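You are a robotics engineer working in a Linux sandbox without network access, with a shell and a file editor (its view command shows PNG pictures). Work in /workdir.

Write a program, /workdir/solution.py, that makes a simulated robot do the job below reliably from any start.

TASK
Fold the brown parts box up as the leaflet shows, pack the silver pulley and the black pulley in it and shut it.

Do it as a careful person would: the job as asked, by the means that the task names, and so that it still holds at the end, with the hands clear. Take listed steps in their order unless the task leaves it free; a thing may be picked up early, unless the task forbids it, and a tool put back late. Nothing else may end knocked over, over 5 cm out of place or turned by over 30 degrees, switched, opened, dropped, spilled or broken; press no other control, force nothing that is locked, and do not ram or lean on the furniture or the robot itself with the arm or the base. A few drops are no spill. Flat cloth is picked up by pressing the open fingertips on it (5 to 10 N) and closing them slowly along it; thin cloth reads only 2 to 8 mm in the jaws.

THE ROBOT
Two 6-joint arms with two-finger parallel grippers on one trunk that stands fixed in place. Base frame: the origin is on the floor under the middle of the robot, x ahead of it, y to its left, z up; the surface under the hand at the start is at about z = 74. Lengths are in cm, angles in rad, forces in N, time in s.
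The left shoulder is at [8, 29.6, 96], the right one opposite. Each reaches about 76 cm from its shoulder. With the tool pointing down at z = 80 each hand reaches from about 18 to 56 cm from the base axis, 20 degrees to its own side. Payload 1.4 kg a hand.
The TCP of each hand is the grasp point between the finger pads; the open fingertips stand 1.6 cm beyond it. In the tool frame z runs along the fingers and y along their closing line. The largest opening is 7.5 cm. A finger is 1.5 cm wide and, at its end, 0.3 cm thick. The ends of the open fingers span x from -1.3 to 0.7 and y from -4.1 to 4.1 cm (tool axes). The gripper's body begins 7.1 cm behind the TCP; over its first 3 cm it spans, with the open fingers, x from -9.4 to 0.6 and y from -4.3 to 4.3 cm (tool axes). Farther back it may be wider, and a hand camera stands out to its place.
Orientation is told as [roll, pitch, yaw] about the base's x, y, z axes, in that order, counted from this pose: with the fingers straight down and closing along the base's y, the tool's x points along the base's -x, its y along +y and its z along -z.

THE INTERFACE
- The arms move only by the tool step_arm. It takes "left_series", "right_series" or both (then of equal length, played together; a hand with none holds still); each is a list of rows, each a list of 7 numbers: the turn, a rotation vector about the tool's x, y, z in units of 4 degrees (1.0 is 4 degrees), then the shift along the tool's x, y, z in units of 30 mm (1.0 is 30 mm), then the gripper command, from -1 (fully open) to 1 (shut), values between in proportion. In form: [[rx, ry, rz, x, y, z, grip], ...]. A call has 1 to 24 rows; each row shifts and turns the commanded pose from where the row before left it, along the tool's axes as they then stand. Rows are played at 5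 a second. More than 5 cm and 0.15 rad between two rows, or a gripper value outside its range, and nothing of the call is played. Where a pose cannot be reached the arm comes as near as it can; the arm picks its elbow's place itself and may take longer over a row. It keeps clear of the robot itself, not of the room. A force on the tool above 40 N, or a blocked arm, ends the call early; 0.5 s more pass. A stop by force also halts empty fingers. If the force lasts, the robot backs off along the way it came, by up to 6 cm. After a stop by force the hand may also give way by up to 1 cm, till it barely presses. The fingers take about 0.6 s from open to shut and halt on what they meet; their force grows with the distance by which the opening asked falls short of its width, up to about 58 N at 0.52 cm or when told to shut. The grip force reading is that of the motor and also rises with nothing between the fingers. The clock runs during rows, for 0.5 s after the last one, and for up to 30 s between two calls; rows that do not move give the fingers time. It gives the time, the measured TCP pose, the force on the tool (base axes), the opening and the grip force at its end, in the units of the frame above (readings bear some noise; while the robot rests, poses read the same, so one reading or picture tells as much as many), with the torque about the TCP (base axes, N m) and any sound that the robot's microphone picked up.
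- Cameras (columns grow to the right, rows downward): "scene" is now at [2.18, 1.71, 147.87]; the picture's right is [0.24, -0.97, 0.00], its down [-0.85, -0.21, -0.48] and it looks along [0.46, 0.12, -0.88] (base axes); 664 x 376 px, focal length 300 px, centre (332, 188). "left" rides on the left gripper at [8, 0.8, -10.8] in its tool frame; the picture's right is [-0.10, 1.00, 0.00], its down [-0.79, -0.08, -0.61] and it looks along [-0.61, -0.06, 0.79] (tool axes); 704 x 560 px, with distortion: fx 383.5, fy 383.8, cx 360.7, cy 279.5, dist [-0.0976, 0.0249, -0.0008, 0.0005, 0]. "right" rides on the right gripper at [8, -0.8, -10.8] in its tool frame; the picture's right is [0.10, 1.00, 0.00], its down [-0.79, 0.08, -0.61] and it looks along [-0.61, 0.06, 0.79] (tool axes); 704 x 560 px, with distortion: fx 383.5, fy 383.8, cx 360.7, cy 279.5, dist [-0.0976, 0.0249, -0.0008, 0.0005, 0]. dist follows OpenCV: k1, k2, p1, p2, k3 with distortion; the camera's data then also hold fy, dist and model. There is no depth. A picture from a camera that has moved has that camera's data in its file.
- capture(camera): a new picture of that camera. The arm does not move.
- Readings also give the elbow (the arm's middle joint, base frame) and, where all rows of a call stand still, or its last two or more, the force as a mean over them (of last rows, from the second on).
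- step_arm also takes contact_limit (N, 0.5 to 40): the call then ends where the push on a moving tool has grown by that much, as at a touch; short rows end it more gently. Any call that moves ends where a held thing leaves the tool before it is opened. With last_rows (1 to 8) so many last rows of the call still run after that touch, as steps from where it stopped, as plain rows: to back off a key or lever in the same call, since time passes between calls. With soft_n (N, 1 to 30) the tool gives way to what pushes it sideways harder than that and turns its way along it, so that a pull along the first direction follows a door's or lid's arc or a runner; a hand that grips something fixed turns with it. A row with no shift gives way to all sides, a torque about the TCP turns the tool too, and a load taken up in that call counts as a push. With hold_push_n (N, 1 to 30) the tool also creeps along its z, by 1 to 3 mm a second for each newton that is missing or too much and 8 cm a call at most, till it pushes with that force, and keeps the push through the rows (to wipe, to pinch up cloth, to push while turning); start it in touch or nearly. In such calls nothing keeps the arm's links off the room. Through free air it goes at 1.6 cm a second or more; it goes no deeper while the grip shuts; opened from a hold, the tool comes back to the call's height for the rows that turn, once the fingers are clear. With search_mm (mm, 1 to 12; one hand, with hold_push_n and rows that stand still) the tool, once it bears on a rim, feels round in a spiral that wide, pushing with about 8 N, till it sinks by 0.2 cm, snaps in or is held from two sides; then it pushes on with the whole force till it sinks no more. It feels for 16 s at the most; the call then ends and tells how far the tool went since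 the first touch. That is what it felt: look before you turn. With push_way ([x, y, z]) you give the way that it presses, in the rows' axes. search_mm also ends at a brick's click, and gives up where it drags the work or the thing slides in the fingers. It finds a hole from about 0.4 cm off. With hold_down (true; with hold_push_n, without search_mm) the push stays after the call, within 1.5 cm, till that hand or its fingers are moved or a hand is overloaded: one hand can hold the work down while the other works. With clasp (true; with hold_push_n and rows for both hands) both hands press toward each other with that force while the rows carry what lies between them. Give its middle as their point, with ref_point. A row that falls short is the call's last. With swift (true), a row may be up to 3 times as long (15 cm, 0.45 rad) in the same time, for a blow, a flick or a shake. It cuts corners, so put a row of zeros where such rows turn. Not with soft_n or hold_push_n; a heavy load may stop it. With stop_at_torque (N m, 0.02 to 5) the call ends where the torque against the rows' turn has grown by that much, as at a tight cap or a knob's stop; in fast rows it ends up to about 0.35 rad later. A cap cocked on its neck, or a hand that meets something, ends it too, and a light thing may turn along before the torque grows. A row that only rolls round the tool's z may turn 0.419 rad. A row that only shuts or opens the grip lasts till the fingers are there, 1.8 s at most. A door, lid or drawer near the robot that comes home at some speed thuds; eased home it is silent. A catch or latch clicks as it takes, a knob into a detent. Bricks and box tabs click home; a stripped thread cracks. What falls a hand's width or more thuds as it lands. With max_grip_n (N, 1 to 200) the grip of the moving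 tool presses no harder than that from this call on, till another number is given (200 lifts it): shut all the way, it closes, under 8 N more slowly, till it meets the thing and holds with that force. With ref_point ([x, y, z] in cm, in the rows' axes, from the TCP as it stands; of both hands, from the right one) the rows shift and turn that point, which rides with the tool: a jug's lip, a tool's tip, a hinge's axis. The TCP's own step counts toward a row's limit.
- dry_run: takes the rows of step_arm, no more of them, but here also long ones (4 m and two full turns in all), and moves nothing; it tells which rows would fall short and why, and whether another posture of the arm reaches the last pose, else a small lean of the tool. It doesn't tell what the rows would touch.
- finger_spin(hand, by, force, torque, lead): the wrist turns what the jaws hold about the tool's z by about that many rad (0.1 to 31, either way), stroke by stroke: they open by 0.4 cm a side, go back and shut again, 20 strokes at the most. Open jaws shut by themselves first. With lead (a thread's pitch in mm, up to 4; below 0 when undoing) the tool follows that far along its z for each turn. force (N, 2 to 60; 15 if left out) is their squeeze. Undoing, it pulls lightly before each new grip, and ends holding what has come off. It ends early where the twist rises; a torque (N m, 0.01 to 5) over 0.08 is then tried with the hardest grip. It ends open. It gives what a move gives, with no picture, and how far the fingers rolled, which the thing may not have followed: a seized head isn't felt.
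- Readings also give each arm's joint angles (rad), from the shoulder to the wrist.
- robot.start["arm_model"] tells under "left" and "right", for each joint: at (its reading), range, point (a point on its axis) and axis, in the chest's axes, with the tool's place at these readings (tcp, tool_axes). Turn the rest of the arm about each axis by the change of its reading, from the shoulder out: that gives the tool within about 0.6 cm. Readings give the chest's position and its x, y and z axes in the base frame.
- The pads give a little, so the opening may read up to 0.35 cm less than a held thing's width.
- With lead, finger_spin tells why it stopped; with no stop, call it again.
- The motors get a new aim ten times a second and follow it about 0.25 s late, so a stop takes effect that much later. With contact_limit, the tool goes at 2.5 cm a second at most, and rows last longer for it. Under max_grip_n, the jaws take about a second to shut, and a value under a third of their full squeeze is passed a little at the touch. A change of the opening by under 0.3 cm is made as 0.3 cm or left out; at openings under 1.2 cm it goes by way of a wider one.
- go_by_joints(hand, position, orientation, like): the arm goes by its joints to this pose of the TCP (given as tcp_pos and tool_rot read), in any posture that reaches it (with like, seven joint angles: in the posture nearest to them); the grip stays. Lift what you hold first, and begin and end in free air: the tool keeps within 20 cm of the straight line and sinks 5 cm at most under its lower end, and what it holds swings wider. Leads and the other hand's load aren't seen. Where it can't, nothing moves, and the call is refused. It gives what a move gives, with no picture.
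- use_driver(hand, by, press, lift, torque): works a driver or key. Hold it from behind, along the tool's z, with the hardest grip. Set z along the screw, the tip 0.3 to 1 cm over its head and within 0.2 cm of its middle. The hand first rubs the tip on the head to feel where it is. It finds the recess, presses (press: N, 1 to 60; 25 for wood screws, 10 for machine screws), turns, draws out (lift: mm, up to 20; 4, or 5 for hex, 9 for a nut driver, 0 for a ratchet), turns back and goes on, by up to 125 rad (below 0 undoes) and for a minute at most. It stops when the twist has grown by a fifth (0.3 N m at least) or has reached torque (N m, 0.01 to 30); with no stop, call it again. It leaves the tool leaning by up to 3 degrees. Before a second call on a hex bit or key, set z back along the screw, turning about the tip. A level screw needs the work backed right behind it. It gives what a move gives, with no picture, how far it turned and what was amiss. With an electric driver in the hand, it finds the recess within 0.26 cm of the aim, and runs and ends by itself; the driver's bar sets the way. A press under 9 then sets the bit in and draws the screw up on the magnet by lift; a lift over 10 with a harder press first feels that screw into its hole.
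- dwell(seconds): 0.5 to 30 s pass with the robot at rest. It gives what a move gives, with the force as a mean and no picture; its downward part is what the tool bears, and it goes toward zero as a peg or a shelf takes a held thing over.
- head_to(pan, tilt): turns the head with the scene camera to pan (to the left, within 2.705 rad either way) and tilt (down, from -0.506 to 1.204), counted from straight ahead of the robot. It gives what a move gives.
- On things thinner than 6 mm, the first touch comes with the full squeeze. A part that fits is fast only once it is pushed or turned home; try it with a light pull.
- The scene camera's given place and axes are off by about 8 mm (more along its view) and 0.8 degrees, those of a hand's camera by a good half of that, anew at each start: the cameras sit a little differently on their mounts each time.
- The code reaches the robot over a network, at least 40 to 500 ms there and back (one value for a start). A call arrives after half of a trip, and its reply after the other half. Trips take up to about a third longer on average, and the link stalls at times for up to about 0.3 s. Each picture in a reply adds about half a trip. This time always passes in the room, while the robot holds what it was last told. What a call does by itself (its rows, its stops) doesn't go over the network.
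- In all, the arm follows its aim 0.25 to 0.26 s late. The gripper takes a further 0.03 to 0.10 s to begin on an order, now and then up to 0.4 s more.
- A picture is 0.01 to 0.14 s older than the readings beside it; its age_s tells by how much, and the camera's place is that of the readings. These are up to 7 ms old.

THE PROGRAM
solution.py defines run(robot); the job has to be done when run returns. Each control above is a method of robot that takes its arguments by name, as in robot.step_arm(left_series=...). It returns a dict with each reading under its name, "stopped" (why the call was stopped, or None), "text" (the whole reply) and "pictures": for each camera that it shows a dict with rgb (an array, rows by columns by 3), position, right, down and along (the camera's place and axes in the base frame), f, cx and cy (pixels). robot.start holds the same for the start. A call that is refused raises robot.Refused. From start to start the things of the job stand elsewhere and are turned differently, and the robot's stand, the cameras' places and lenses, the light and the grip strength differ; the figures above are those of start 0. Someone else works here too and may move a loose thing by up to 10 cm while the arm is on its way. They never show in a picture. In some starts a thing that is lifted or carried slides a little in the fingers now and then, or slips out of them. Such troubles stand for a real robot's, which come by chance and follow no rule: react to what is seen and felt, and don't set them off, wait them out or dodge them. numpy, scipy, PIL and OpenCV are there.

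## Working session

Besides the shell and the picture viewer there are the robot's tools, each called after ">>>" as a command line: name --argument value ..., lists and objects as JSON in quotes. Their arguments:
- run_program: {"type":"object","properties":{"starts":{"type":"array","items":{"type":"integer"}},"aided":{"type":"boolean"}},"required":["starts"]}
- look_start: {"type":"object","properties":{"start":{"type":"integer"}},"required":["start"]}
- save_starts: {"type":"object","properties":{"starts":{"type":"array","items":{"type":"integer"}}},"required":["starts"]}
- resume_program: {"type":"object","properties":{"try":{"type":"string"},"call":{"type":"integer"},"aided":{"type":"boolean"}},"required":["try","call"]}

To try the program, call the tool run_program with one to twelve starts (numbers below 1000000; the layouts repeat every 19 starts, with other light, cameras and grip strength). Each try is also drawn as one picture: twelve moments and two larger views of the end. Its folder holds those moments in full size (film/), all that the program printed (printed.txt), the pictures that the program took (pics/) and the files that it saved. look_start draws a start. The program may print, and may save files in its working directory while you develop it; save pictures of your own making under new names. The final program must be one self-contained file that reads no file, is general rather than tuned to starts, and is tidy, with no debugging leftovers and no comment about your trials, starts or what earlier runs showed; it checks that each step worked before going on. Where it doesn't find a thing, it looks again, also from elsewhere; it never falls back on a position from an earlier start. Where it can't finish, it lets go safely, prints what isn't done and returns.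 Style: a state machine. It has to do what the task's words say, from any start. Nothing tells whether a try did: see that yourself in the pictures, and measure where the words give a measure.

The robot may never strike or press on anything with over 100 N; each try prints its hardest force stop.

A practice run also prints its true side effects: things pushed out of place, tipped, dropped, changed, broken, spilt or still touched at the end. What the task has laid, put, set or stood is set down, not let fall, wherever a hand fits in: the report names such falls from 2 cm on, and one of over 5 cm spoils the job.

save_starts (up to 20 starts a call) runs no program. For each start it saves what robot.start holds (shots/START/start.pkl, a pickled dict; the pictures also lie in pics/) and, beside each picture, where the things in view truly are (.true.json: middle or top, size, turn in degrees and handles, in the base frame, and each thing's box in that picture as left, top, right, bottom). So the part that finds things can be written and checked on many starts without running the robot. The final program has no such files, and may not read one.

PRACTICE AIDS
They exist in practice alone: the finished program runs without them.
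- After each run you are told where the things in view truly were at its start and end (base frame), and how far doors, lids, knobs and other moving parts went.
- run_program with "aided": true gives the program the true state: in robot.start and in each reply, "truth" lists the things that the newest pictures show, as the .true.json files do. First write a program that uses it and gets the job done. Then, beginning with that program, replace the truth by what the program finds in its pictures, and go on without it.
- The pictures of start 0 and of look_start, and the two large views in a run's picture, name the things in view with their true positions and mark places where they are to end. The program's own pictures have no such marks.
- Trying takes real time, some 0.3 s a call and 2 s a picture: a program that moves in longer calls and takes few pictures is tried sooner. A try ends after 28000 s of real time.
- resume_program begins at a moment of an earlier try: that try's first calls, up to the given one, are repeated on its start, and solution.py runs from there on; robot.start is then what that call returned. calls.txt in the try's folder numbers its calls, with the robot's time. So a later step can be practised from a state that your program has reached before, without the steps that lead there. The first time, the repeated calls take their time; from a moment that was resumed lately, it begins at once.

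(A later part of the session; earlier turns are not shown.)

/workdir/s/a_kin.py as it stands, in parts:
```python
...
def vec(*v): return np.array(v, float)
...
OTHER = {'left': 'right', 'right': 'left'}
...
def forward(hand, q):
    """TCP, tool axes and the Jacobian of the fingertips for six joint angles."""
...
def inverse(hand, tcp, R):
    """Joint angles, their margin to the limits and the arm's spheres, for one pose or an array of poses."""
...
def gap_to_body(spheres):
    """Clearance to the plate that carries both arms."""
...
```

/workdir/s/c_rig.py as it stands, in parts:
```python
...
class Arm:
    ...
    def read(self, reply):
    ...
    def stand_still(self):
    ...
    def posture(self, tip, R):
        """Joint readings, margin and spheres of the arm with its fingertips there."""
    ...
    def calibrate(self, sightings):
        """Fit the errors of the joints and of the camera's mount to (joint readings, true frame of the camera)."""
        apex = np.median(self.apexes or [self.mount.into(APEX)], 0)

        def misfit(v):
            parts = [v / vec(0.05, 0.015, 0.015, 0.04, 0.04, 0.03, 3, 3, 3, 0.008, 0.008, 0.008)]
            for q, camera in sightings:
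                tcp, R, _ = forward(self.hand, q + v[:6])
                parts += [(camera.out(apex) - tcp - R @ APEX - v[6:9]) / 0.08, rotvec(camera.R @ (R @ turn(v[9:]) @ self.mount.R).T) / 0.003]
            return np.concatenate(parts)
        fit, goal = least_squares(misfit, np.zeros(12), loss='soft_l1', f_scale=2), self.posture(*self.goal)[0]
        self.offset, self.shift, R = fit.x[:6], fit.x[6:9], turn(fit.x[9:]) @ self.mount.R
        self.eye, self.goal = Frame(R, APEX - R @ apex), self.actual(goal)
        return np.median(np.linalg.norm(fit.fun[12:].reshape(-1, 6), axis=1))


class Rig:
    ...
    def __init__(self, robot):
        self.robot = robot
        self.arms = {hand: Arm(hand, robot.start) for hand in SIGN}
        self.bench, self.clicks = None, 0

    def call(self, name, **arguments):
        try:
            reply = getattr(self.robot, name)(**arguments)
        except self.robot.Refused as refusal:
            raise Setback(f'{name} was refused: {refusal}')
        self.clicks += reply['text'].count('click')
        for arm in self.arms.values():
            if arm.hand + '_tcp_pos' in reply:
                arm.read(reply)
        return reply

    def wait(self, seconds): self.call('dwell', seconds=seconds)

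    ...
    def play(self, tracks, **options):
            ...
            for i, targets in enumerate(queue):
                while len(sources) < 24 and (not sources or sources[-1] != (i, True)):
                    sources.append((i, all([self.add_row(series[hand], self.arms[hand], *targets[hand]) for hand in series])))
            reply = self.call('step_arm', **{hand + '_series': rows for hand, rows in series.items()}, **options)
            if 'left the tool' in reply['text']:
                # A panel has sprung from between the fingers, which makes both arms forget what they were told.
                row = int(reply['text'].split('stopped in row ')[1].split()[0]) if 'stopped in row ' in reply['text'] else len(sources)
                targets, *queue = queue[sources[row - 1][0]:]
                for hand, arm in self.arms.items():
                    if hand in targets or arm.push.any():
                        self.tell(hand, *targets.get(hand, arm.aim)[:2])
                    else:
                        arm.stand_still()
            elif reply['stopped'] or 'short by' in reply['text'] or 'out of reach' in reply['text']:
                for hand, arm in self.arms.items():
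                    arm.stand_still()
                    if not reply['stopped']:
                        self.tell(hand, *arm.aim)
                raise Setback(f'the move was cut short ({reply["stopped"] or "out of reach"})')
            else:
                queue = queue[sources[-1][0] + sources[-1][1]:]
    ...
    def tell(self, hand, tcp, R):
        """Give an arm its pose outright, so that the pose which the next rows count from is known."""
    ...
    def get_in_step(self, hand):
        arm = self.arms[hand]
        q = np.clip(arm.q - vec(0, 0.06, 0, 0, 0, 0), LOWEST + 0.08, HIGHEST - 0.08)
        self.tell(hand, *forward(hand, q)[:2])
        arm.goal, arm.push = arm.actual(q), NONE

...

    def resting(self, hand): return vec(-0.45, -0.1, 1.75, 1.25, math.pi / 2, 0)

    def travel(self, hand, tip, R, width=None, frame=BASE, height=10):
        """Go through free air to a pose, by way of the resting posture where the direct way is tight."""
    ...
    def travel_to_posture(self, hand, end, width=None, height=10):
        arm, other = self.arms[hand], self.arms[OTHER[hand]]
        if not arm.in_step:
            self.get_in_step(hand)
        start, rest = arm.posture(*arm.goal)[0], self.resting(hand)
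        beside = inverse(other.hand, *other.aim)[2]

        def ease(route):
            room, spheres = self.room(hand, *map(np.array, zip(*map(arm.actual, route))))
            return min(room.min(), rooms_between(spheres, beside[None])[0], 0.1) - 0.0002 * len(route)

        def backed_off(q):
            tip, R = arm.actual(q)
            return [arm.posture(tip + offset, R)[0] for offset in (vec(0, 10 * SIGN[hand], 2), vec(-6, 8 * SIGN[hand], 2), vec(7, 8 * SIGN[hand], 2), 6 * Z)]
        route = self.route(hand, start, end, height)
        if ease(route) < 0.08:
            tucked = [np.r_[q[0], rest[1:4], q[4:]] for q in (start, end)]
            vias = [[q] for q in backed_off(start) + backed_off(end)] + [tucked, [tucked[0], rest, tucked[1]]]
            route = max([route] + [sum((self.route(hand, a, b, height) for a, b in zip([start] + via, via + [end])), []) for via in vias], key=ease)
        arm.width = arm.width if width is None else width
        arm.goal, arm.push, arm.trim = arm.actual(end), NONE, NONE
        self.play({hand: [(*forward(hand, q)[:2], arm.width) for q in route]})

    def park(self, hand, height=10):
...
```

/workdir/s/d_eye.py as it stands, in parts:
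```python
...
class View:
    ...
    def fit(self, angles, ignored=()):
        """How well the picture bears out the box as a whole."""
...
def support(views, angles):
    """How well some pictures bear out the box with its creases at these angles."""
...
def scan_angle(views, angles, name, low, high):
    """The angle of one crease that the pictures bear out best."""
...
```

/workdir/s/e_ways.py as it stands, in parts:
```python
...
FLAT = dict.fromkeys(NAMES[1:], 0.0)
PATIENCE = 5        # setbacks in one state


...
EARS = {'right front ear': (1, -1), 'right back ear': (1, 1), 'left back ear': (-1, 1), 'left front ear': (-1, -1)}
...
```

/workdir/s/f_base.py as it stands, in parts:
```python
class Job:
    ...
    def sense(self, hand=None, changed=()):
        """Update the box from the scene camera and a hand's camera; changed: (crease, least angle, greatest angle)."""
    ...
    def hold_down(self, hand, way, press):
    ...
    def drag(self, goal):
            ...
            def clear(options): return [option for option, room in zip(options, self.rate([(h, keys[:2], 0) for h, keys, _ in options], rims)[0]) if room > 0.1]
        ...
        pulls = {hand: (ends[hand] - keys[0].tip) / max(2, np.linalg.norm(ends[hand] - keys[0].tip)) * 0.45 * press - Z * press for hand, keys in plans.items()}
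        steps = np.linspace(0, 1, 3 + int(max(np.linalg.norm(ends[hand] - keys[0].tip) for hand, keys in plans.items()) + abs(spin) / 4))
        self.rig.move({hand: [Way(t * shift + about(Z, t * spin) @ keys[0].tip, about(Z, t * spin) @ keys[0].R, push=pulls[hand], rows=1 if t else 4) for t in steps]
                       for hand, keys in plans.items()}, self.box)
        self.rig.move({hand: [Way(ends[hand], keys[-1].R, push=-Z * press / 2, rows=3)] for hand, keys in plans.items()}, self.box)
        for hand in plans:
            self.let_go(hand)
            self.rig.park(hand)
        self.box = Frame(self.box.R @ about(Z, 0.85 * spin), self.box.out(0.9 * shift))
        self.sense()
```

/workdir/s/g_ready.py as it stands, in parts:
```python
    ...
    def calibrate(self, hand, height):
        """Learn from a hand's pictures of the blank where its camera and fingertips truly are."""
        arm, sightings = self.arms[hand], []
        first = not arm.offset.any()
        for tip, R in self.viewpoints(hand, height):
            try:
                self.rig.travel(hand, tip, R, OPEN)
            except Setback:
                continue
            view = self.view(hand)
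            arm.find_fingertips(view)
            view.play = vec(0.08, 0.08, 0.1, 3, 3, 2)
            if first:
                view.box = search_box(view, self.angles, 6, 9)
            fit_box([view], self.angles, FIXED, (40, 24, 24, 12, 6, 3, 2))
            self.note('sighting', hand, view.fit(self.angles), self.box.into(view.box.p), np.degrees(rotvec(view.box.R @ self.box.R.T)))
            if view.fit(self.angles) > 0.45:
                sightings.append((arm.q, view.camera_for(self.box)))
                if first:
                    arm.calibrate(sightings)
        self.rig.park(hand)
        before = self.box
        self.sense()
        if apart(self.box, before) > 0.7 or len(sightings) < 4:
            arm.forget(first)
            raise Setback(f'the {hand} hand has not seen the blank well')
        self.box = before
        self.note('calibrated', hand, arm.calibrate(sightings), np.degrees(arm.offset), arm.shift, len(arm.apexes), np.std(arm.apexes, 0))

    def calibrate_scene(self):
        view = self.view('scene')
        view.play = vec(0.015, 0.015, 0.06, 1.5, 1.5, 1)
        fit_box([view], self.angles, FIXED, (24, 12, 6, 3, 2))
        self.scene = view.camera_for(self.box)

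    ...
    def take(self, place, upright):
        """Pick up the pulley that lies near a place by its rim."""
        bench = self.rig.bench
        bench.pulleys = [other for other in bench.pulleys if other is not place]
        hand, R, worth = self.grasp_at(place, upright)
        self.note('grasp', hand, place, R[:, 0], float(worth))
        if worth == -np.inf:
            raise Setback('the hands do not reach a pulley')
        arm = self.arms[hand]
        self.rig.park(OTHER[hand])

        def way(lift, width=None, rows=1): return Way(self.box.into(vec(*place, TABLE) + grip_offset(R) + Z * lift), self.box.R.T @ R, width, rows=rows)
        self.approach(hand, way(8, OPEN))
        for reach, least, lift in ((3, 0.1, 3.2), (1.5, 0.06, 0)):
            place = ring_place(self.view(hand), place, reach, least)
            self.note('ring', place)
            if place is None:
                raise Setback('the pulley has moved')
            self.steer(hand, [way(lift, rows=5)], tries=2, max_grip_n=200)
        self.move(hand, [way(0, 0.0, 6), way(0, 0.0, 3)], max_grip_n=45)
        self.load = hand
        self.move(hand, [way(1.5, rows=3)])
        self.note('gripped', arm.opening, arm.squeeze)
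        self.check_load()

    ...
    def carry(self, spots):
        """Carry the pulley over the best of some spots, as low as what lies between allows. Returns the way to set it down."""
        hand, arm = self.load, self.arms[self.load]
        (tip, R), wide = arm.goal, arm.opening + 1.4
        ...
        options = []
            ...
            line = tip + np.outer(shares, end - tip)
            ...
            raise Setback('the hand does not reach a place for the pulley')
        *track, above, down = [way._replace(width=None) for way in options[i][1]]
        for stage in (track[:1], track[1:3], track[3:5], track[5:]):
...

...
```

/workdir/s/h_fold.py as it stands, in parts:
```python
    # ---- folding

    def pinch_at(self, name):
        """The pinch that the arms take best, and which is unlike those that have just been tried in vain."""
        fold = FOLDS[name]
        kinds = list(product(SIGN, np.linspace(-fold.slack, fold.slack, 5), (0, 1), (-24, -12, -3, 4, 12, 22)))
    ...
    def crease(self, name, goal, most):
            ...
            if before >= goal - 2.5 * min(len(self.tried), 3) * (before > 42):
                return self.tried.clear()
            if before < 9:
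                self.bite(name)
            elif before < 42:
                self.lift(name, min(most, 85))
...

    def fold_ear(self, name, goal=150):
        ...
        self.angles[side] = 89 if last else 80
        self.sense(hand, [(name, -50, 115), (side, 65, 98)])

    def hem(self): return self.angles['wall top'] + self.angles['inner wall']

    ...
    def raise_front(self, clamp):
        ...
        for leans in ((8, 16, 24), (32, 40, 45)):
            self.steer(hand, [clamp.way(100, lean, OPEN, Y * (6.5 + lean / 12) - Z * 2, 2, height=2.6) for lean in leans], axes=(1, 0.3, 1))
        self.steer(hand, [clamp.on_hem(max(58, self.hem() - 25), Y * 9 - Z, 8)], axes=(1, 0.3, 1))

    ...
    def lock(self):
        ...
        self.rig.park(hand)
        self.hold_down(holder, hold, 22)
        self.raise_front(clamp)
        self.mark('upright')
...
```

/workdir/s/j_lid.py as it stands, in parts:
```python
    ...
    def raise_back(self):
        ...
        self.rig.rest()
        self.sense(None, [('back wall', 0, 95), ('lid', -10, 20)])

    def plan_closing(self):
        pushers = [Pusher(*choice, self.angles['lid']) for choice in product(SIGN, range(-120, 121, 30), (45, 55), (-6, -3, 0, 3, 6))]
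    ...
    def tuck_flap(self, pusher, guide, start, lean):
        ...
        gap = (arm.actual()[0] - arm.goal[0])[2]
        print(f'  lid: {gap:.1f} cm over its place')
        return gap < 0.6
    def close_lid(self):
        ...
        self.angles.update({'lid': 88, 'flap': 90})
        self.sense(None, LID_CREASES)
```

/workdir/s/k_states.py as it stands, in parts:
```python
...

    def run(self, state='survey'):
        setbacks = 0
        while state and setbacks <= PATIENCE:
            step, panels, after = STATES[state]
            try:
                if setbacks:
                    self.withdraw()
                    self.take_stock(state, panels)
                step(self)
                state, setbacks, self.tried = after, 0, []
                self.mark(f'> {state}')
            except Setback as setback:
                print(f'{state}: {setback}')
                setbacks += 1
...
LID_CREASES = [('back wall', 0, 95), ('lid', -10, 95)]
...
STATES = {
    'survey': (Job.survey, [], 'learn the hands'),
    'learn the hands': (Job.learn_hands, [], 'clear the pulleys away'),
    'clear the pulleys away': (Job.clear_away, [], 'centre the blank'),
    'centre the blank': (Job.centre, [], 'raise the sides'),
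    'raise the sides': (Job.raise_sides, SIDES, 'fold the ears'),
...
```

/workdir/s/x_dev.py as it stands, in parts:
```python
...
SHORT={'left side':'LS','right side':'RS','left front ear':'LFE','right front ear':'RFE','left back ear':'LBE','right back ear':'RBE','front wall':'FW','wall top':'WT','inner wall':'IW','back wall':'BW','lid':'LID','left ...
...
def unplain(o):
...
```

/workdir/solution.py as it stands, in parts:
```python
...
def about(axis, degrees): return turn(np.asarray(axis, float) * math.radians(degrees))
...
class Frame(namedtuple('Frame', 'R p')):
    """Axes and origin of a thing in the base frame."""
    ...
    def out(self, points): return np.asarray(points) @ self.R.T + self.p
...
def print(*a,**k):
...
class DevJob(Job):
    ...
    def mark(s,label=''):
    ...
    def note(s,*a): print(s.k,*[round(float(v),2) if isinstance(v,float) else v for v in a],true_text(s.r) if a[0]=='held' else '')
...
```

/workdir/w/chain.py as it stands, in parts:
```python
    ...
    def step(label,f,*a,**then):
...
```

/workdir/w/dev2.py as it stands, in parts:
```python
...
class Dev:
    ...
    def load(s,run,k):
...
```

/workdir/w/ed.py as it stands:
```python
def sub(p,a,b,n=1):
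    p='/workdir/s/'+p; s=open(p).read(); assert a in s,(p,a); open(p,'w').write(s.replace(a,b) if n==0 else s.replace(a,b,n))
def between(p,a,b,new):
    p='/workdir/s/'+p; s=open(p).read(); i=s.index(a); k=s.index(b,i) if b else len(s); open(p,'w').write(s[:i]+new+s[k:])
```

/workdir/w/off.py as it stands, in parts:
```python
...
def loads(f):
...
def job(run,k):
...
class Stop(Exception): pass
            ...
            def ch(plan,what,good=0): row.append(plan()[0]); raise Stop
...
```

```bash
cd /workdir; cat > /tmp/e.py <<'E'
exec(open('/workdir/w/ed.py').read())
sub('c_rig.py',"""                for hand, arm in self.arms.items():
                    arm.stand_still()
                    if not reply['stopped']:
                        self.tell(hand, *arm.aim)
                raise""","""                for arm in self.arms.values():
                    arm.stand_still()
                if not reply['stopped']:
                    for hand, arm in self.arms.items():
                        self.tell(hand, *arm.aim)
                raise""")
between('g_ready.py',"        self.note('calibrated'","    def calibrate_scene","        arm.calibrate(sightings)\n\n")
sub('c_rig.py',"        return np.median(np.linalg.norm(fit.fun[12:].reshape(-1, 6), axis=1))\n","")
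sub('h_fold.py',"""                self.tried.clear()
            self.mark(name)
""","""                self.tried.clear()
            self.report(name)
            self.mark(name)
""")
sub('h_fold.py',"""        self.sense(hand, [(name, -50, 115), (side, 65, 98)])
""","""        self.sense(hand, [(name, -50, 115), (side, 65, 98)])
        self.report(name, side)
""")
sub('h_fold.py',"""    # ---- folding

""","""    # ---- folding

    def report(self, *names): print('  ' + ', '.join(f'{name} at {self.angles[name]:.0f} degrees' for name in names))

""")
sub('j_lid.py',"""        self.sense(None, [('back wall', 0, 95), ('lid', -10, 20)])
""","""        self.sense(None, [('back wall', 0, 95), ('lid', -10, 20)])
        self.report('back wall', 'lid')
""")
sub('j_lid.py',"""        self.sense(None, LID_CREASES)
""","""        self.sense(None, LID_CREASES)
        self.report('back wall', 'lid')
""")
sub('j_lid.py',"print(f'  lid: {gap:.1f} cm over its place')","print(f'  the pressed lid stands {gap:.1f} cm over its place')")
sub('f_base.py',"""        self.box = Frame(self.box.R @ about(Z, 0.85 * spin), self.box.out(0.9 * shift))
        self.sense()
""","""        self.box = Frame(self.box.R @ about(Z, 0.85 * spin), self.box.out(0.9 * shift))
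        self.sense()
        print(f'  box slid to {self.box.p[0]:.1f}, {self.box.p[1]:.1f}, turned by {self.box.yaw:.0f} degrees')
""")
sub('k_states.py',"""            try:
                if setbacks:
""","""            print(state)
            try:
                if setbacks:
""")
sub('k_states.py',"print(f'{state}: {setback}')","print(f'  setback: {setback}')")
sub('k_states.py',"""    def run(self, state='survey'):
        setbacks = 0
""","""    def run(self):
        \"\"\"Go through the states. After a setback the hands draw back, look at the box anew and take the same state up again.\"\"\"
        state, setbacks = 'survey', 0
""")
E
python3 /tmp/e.py
cat > s/final.py <<'E'
import glob,re
src=''.join(open(f).read() for f in sorted(glob.glob('/workdir/s/[a-s]_*.py')))
src=''.join(l for l in src.splitlines(True) if not re.match(r'\s*self\.(note|mark)\(',l))
head='''"""Fold a parts box from its flat blank, pack two pulleys in it and shut it.

A model of the blank, with an angle for each crease, is fitted to the camera pictures after every step. The arms are
calibrated against the blank itself, and press with chosen forces by way of their soft joints. The job is a state
machine (STATES, at the end). Lengths are in cm, forces in N, joint angles in rad and all other angles in degrees.
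"""
'''
open('/workdir/solution.py','w').write(head+src.rstrip('\n')+'\n\n\ndef run(robot):\n    Job(robot).run()\n')
E
python3 s/final.py; python3 -m pyflakes solution.py 2>&1 | head; python3 -c "import solution"; wc solution.py; grep -n "true_text\|note(\|mark(" solution.py; python3 - <<'E'
import ast,re,collections
src=open('/workdir/solution.py').read(); t=ast.parse(src)
words=collections.Counter(re.findall(r'\w+',src))
for n in ast.walk(t):
    if isinstance(n,(ast.FunctionDef,ast.ClassDef)) and words[n.name]<2: print('unused def',n.name)
    if isinstance(n,ast.FunctionDef):
        st={x.id for x in ast.walk(n) if isinstance(x,ast.Name) and isinstance(x.ctx,ast.Store)}|{a.arg for a in n.args.args}; ld={x.id for x in ast.walk(n) if isinstance(x,ast.Name) and isinstance(x.ctx,ast.Load)}
        u=st-ld-{'_','self'}
        if u: print('unused in',n.name,u)
for n in t.body:
    if isinstance(n,ast.Assign):
        for x in ast.walk(n.targets[0]):
            if isinstance(x,ast.Name) and words[x.id]<2: print('unused const',x.id)
import builtins
defined={x.id for x in ast.walk(t) if isinstance(x,ast.Name) and isinstance(x.ctx,ast.Store)}|{x.arg for x in ast.walk(t) if isinstance(x,ast.arg)}|{x.name for x in ast.walk(t) if isinstance(x,(ast.FunctionDef,ast.ClassDef,ast.ExceptHandler))}|{(a.asname or a.name) for x in ast.walk(t) if isinstance(x,(ast.Import,ast.ImportFrom)) for a in x.names}|set(dir(builtins))
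print('undefined',{x.id for x in ast.walk(t) if isinstance(x,ast.Name)}-defined)
print(max(map(len,src.splitlines())))
E
sed -n '1,/^class Arm/p' s/c_rig.py; grep -hn '#\|"""' s/b_box.py s/d_eye.py | cut -c1-170
```

```text
python3.13: No module named pyflakes
  1879  13832 109074 solution.py
unused in resting {'hand'}
unused in take {'arm'}
unused in carry {'above'}
undefined set()
179
# ---------------------------------------------------------------- moving the arms

OPEN = 7.5
MOST_GIVE = vec(0.16, 0.16, 0.16, 0.2, 0.2, 0.2)      # how far beyond its place a joint may be aimed, in rad
# tip: the middle between the fingertips; push: their force in N; at: where that acts, from the tip
Way = namedtuple('Way', 'tip R width push rows at', defaults=(None, NONE, 1, NONE))


def shifted(way, by): return way._replace(tip=way.tip + by)


class Setback(Exception):
    """A step did not go as planned."""


class Arm:
1:# ---------------------------------------------------------------- the box
10:# name: parent, point on the crease, crease axis, outline (anticlockwise, on the flat blank)
34:CARRIES = np.eye(len(NAMES), dtype=bool)        # [i, j]: crease i moves panel j
49:    """Points round each panel: place, way out, panel, and their crease (0 on a cut edge, -1 at a slot)."""
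65:    """The box in its own frame, with its creases at given angles."""
80:        """Points round the panels that stand off the mat, but for those that the named creases carry."""
85:        """How far along each ray the plane of each panel is met within its outline."""
1:# ---------------------------------------------------------------- seeing the box
4:FIXED = dict.fromkeys(NAMES[1:], 0.01)      # doubt about the creases in a fit that only places the box
11:    """A picture with the place of its camera, and the box as that camera has it."""
30:        """Where the camera has to be if that is the true place of the box."""
56:        """The edges of the box that this camera should see, and what each should look like."""
88:        """Offsets across each edge in pixels, how well the picture shows it at each, and whether it is in the clear."""
102:        """How well the picture bears out the edges of this shape: for each, from below 0 up to 1, and its panel."""
110:        """How much card, less how much else, the picture shows within the outline of this shape, in square cm."""
118:        """How well the picture bears out the box as a whole."""
124:        """The edges of the shape, each with the pixel where the picture shows it, and a weight."""
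138:    """Move the box in each view, and bend its creases, till its edges lie on those in the pictures."""
169:    """How well some pictures bear out the box with its creases at these angles."""
175:    """The angle of one crease that the pictures bear out best."""
182:    """Places (x, y, yaw) on the table, and how well the inner points of a pattern stand out against the outer ones at each."""
196:    """Where the outline of the box best parts brown from the rest, that far and that much turned from where the view has it."""
210:    """The pixel of a dark fingertip that points up in a hand's picture, or None."""
228:# ---------------------------------------------------------------- seeing the bench
231:LEAFLET_HALF, LEAFLET_TOP = 21, vec(12.6, 0, 26.8)      # half its width; its upper edge from the middle of its foot
235:    """The mat, and the leaflet and the loose pulleys on it."""
258:        """How far inside the mat's edge points lie."""
266:        """How far points are from the leaflet and the loose pulleys."""
271:        """The two best round things in a scene picture that are neither mat nor card, nor part of an arm or the leaflet."""
287:    """The place of the pulley whose red ring a hand's picture shows within that reach of a place, or None."""
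```

```bash
cd /workdir; cat > /tmp/e.py <<'E'
exec(open('/workdir/w/ed.py').read())
sub('c_rig.py',"    def resting(self, hand): return vec(-0.45, -0.1, 1.75, 1.25, math.pi / 2, 0)\n\n","")
sub('c_rig.py',"start, rest = arm.posture(*arm.goal)[0], self.resting(hand)","start = arm.posture(*arm.goal)[0]")
sub('c_rig.py',"rest[1:4]","RESTING[1:4]")
sub('c_rig.py',"[tucked[0], rest, tucked[1]]","[tucked[0], RESTING, tucked[1]]")
sub('c_rig.py',"self.resting(hand)","RESTING",0)
sub('c_rig.py',"OPEN = 7.5\n","OPEN = 7.5\nRESTING = vec(-0.45, -0.1, 1.75, 1.25, math.pi / 2, 0)  # joint angles of a parked arm\n")
sub('g_ready.py',"""        arm = self.arms[hand]
        self.rig.park(OTHER[hand])
""","""        self.rig.park(OTHER[hand])
""")
sub('g_ready.py',"self.note('gripped', arm.opening, arm.squeeze)","self.note('gripped')")
sub('g_ready.py',"*track, above, down =","*track, _, down =")
E
python3 /tmp/e.py; grep -n "resting" s/*.py | cut -c1-120; python3 w/visits.py 209 | cut -c1-400; grep -n "NOTE 518" -B8 runs/209_start37/log.txt | cut -c1-200; grep -n "MARK 862" -B12 runs/209_start54/log.txt | cut -c1-200
```

```text
s/c_rig.py:217:        """Go through free air to a pose, by way of the resting posture where the direct way is tight."""
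209_start20 
  RSl @242 (29,i3.1)49>25 (37,i3.4)72>41 113>66 148>88
209_start37 
  RSl @266 (35,i3.3)67>38 (51,i2.6)118>69 148>88 
  LSl @339 (22,i3.1)59>31 (41,i3.5)93>54 123>74 142>85 
  FWl @845 (26,i3.0)73>40 
  FLl @919 (37,i3.9)90>52 
  LWl @987 (34,i3.6)90>52 152>91 153>0 
  RWl @1058 (42,i4.1)71>39 (56,i3.2)133>79 161>96 163>98
209_start47 
  RSl @214 (15,i3.0)23>23 (34,i3.3)84>49 125>74 162>97 
  LSl @318 (28,i3.1)76>44 128>76 143>86 143>86 
  FWl @680 (25,i2.9)86>49 
  FLl @753 (36,i4.0)96>56 
  LWl @805 (35,i4.0)86>50 160>96 160>0 
  RWl @882 (41,i4.1)81>46 109>62 159>96 162>97
209_start54 
  RSl @237 (26,i3.1)55>29 (41,i3.5)71>40 (54,i2.6)125>74 161>96 
  LSr @390 (24,i3.1)70>39 (51,i2.5)118>69 134>79 135>79 132>79 135>79 
  FWl @829 (20,i2.9)58>31 
  FLl @964 (32,i3.9)84>48 105>62
189-MARK 483 right back ear t=1355 LS=85 RS=88 RFE=90 RBE=90 B(41.7,6.8,74.2,-1.0,0)
190-483 worth the left back ear 0.14 
191-483 ear left right [ -4.  -12.    0.3] [ 0.3  -0.3  -0.91] [-0.05 -0.95  0.3 ] 0.3 0.03 
192-502 held left back ear LS=80 RS=88 RFE=90 LBE=144 RBE=90 B(41.7,6.8,74.2,-1.0,0)
193-  see 506 left [-0.95  0.81 -0.27] 280/0.54 352/0.75 LBE=-2 LS=75 BAD LBE -2 true 86
194-506 worth the left back ear 0.15 
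195-506 ear left right [ -4.  -12.    0.3] [ 0.3  -0.3  -0.91] [-0.05 -0.95  0.3 ] 0.3 0.03 
196-  see 513 left [-0.54  0.78 -0.6 ] 228/0.57 268/0.66 BAD LBE -2 true 86
197:   NOTE 518 stopped in row 5 (left hand): the force on the tool passed its limit at 40 N (the readings are from after the stop); the commanded pose is now the measured one
355-  see 822 left [-0.04  1.25 -0.44] 320/0.27 337/0.49 BAD LFE 101 true 88
356-827 holding 20.2 2.89 0.71 
357-829 held front wall 4.26 5.8 LS=79 RS=92 LFE=88 RFE=89 RBE=88 FW=58 WT=82 IW=6 B(36.4,5.5,74.1,16.0,0)
358-  see 832 left [-0.2   0.86 -0.11] 225/0.32 341/0.60 FW=23 BAD FW 23 true 31 BAD LFE 102 true 88
359-MARK 832 front wall t=2140 LS=79 RS=92 LFE=88 RFE=89 RBE=88 FW=31 WT=76 IW=6 B(36.4,5.6,74.2,16.0,0)
360-832 worth the front wall 0.22 
361-832 clamp right 0 [-0.87  0.   -0.5 ] [ 0.  15.   0.3] [-0.87 -0.5   0.  ] 
362-  see 838 right [-0.11  1.63 -0.26] 161/0.52 503/0.63 BAD LFE 102 true 88
363-   NOTE 849 stopped in row 8 (right hand): the held thing left the tool; the commanded pose is now the measured one
364-   LAG 849 left 0.074 [0. 0. 1.] [  0.   0. -22.]
365-MARK 851 upright t=2176 LS=80 RS=92 LFE=98 RFE=92 RBE=88 FW=81 WT=73 IW=6 B(35.1,8.0,74.4,12.0,2)
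366-close the front: the inner wall does not come up to the ears
367:MARK 862 setback t=2192 LS=88 RS=92 LFE=89 RFE=90 RBE=88 FW=88 WT=70 IW=91 B(35.3,8.1,74.1,13.0,0)
```

```bash
cd /workdir; sed -n '/^def support/,/^def contrast/p' s/d_eye.py | head -14; cat > /tmp/a.py <<'E'
exec(open('/workdir/w/off.py').read())
import glob
n=0
for f in sorted(glob.glob('/workdir/runs/20[39]_start*/sense_*.pkl')):
    d=unplain(pickle.load(open(f,'rb'))); ch=d['changed']
    if not(len(ch)==2 and ch[0][0] in EARS and ch[0][2]==115): continue
    name=ch[0][0]; views,d=loads(f); A=dict(d['before'][1]); j=job('209_start37',506 if 0 else 483); j.box=d['before'][0]; j.angles=A
    it=iter(views); j.view=lambda c: next(it)
    vs=Job.sense(j,d['raw'][0]['cam'],ch)
    s={a:support(vs,{**j.angles,name:a}) for a in range(-50,116,3)}
    lo=max((v,a) for a,v in s.items() if a<60); hi=max((v,a) for a,v in s.items() if a>=70)
    print(f[14:-4],SHORT[name],'before %.0f est %.0f true %.0f'%(A[name],j.angles[name],d['angles'].get(name,-99)),'lo %.1f@%d hi %.1f@%d'%(*lo,*hi),'diff %.1f'%(hi[0]-lo[0]))
E
python3 /tmp/a.py
```

```text
def support(views, angles):
    """How well some pictures bear out the box with its creases at these angles."""
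    shape = Shape(angles)
    return sum((view.agreement(shape)[0].sum() + 1.5 * view.cover(shape)) * (1 if view.close else 0.6) for view in views)


def scan_angle(views, angles, name, low, high):
    """The angle of one crease that the pictures bear out best."""
    i = NAMES.index(name)
    lever = np.abs(np.cross(RIM[CARRIES[i][RIM_PANEL]] - HINGE[i], AXIS[i])).max()
    return max(({**angles, name: angle} for angle in np.arange(low, high, 9 / lever)), key=lambda trial: support(views, trial))


def search(view, contrast, inner, outer, xs, ys, yaws=(0,)):
203_start23/sense_356 RFE before -14 est 96 true 93 lo 1400.7@58 hi 1428.3@97 diff 27.6
203_start23/sense_383 RBE before -15 est 8 true 5 lo 1331.0@7 hi 1303.1@94 diff -27.9
203_start23/sense_410 RBE before 7 est 91 true 88 lo 1729.2@58 hi 1748.9@91 diff 19.6
203_start23/sense_460 LBE before -6 est 85 true 85 lo 1217.2@4 hi 1232.9@85 diff 15.7
203_start23/sense_515 LFE before -5 est 97 true 88 lo 1434.5@4 hi 1443.6@100 diff 9.1
203_start31/sense_384 RFE before -14 est 91 true 89 lo 1235.8@58 hi 1268.2@91 diff 32.5
203_start31/sense_411 RBE before -15 est 98 true 95 lo 1504.7@58 hi 1526.6@97 diff 21.9
203_start31/sense_461 LBE before -15 est -4 true 83 lo 1216.2@1 hi 1221.6@82 diff 5.4
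203_start31/sense_552 LFE before -10 est 97 true 90 lo 1323.4@7 hi 1333.6@97 diff 10.2
203_start36/sense_354 RFE before 2 est 91 true 90 lo 1253.4@52 hi 1274.8@88 diff 21.5
203_start36/sense_381 RBE before -14 est 77 true 74 lo 1491.5@43 hi 1507.5@76 diff 15.9
203_start36/sense_404 LBE before -8 est 94 true 90 lo 1384.1@1 hi 1402.0@94 diff 17.9
203_start36/sense_461 LFE before -7 est 85 true 87 lo 1219.4@1 hi 1229.4@85 diff 10.0
209_start37/sense_433 RFE before -13 est 92 true 90 lo 1325.5@55 hi 1360.9@91 diff 35.4
209_start37/sense_483 RBE before -12 est 93 true 90 lo 1482.0@13 hi 1495.6@94 diff 13.6
209_start37/sense_506 LBE before -2 est -2 true 86 lo 1201.9@1 hi 1206.7@91 diff 4.8
209_start37/sense_558 RBE before 76 est 76 true 73 lo 1516.2@58 hi 1528.9@76 diff 12.7
209_start37/sense_595 LFE before -1 est 86 true 87 lo 1247.0@1 hi 1271.9@85 diff 24.9
209_start47/sense_389 RFE before -39 est 93 true 90 lo 1328.0@46 hi 1349.8@91 diff 21.8
209_start47/sense_416 RBE before -43 est 92 true 89 lo 1468.9@58 hi 1493.2@91 diff 24.3
209_start47/sense_470 LBE before -6 est 86 true 86 lo 1189.8@4 hi 1207.0@88 diff 17.2
209_start47/sense_522 LFE before -5 est 87 true 88 lo 1181.7@1 hi 1201.6@88 diff 19.9
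209_start54/sense_543 RFE before -40 est 96 true 93 lo 1273.0@-41 hi 1297.2@97 diff 24.2
209_start54/sense_610 RBE before -40 est 93 true 89 lo 1514.2@58 hi 1537.4@91 diff 23.1
209_start54/sense_655 LBE before 0 est 86 true 87 lo 1331.2@46 hi 1354.1@85 diff 22.9
209_start54/sense_696 LFE before -1 est 98 true 89 lo 1456.7@28 hi 1464.4@100 diff 7.8
```

```bash
cd /workdir; cat > /tmp/e.py <<'E'
exec(open('/workdir/w/ed.py').read())
sub('h_fold.py',"""        self.sense(hand, [(name, -50, 115), (side, 65, 98)])
""","""        views = self.sense(hand, [(name, -50, 115), (side, 65, 98)])
        folded = scan_angle(views, self.angles, name, 78, 100)
        # An ear that is seen edge-on hardly shows, so it counts as folded unless the pictures speak against it.
        if self.angles[name] < 60 and support(views, folded) > support(views, self.angles) - 6:
            self.angles = folded
""")
sub('h_fold.py',"Y * (6.5 + lean / 12) - Z * 2","Y * (6.5 + lean / 16) - Z * 2")
sub('h_fold.py',"""        self.hold_down(holder, hold, 22)
        self.raise_front""","""        self.hold_down(holder, hold, 27)
        self.raise_front""")
E
python3 /tmp/e.py; python3 s/final.py; cat > /tmp/a.py <<'E'
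exec(open('/workdir/w/off.py').read())
def sim(run,k,f,*a,squeeze=20):
    j=job(run,k); gaps=[]; n=[0]
    for h,arm in j.arms.items(): arm.q=arm.posture(*arm.goal)[0]; arm.reading=forward(h,arm.q)[:2]
    play=j.rig.play
    def p(tracks,**o):
        for h,t in tracks.items(): gaps.extend(gap_to_body(inverse(h,x[0],x[1])[2]) for x in t)
        play(tracks,**o)
    j.rig.play=p
    def call(name,**kw):
        n[0]+=1
        for h,arm in j.arms.items():
            arm.q=arm.posture(*arm.goal)[0]; arm.reading=forward(h,arm.q)[:2]; arm.opening=arm.width+(0.6 if squeeze else 0); arm.squeeze=squeeze; arm.force=-arm.push
        return dict(text='',stopped=None)
    j.rig.call=call; j.sense=lambda *a,**k: []; j.drag=lambda g: (print('drag to',g.p,g.yaw),setattr(j,'box',g)); j.r={}
    t=time.time(); getattr(j,f)(*a); print(f,a,'calls',n[0],'least gap %.2f'%min(gaps),'%.1fs'%(time.time()-t)); return j
j=sim('209_start37',1196,'close_lid',squeeze=0)
tf=Job.tuck_flap; Job.tuck_flap=lambda s,*a: tf(s,*a) and False
j=sim('209_start37',1196,'close_lid',squeeze=0)
j=sim('209_start20',303,'bite','left side')
j=job('209_start54',996)
j=sim('209_start54',996,'bite','left wing')
j=sim('209_start54',996,'bite','right wing')
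j=sim('209_start54',832,'plan_lock') if 0 else 0
E
python3 /tmp/a.py 2>&1 | grep -v "pry\|catch\|held" | cut -c1-170
```

```text
1196 worth the lid 0.1 
  the pressed lid stands 0.0 cm over its place
  back wall at 90 degrees, lid at 88 degrees
close_lid () calls 36 least gap 3.17 0.7s
1196 worth the lid 0.1 
  the pressed lid stands 0.0 cm over its place
  the pressed lid stands 0.0 cm over its place
  the pressed lid stands 0.0 cm over its place
  back wall at 90 degrees, lid at 88 degrees
close_lid () calls 74 least gap 3.17 1.0s
303 worth the left side 0.22 
303 pinch left side left [-9.15 -2.    0.3 ] -3.0 
bite ('left side',) calls 20 least gap 1.23 0.3s
996 relocate the left wing 0.0 (array([37.5,  8. ]), 0.0) 0.18 
996 worth the left wing 0.0 
996 pinch left wing left [-8.68 18.3   0.3 ] -3.0 
bite ('left wing',) calls 21 least gap 1.21 0.8s
996 worth the right wing 0.22 
996 pinch right wing left [ 8.68 23.3   0.3 ] -3.0 
bite ('right wing',) calls 20 least gap 8.35 0.2s
```

```bash
cd /workdir; cat > /tmp/e.py <<'E'
exec(open('/workdir/w/ed.py').read())
sub('c_rig.py',"self.bench, self.clicks = None, 0","self.bench, self.clicks, self.clock = None, 0, robot.start['clock']")
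sub('c_rig.py',"        self.clicks += reply['text'].count('click')\n","        self.clicks += reply['text'].count('click')\n        self.clock = reply.get('clock', self.clock)\n")
sub('e_ways.py',"PATIENCE = 5        # setbacks in one state","PATIENCE = 5        # setbacks in one state\nLONGEST = 1600      # seconds in one state, after which a setback ends the job")
sub('k_states.py',"state, setbacks = 'survey', 0\n        while state and setbacks <= PATIENCE:","state, setbacks, begun = 'survey', 0, self.rig.clock\n        while state and setbacks <= PATIENCE and self.rig.clock < begun + LONGEST:")
sub('k_states.py',"state, setbacks, self.tried = after, 0, []","state, setbacks, begun, self.tried = after, 0, self.rig.clock, []")
sub('k_states.py',"            print(state)\n","            print(f'{self.rig.clock:.0f} s: {state}')\n")
E
python3 /tmp/e.py; python3 s/final.py; python3 -c "import solution"; sed -n '/    def run(self)/,/^SIDES/p' solution.py; cp -r s s_bak210
```

```text
    def run(self):
        """Go through the states. After a setback the hands draw back, look at the box anew and take the same state up again."""
        state, setbacks, begun = 'survey', 0, self.rig.clock
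        while state and setbacks <= PATIENCE and self.rig.clock < begun + LONGEST:
            step, panels, after = STATES[state]
            print(f'{self.rig.clock:.0f} s: {state}')
            try:
                if setbacks:
                    self.withdraw()
                    self.take_stock(state, panels)
                step(self)
                state, setbacks, begun, self.tried = after, 0, self.rig.clock, []
            except Setback as setback:
                print(f'  setback: {setback}')
                setbacks += 1
        with suppress(Setback):
            self.withdraw()
        print('not done: ' + ', '.join(list(STATES)[list(STATES).index(state):]) if state else 'the pulleys are packed and the box is shut')


SIDES = ['left side', 'right side']
```

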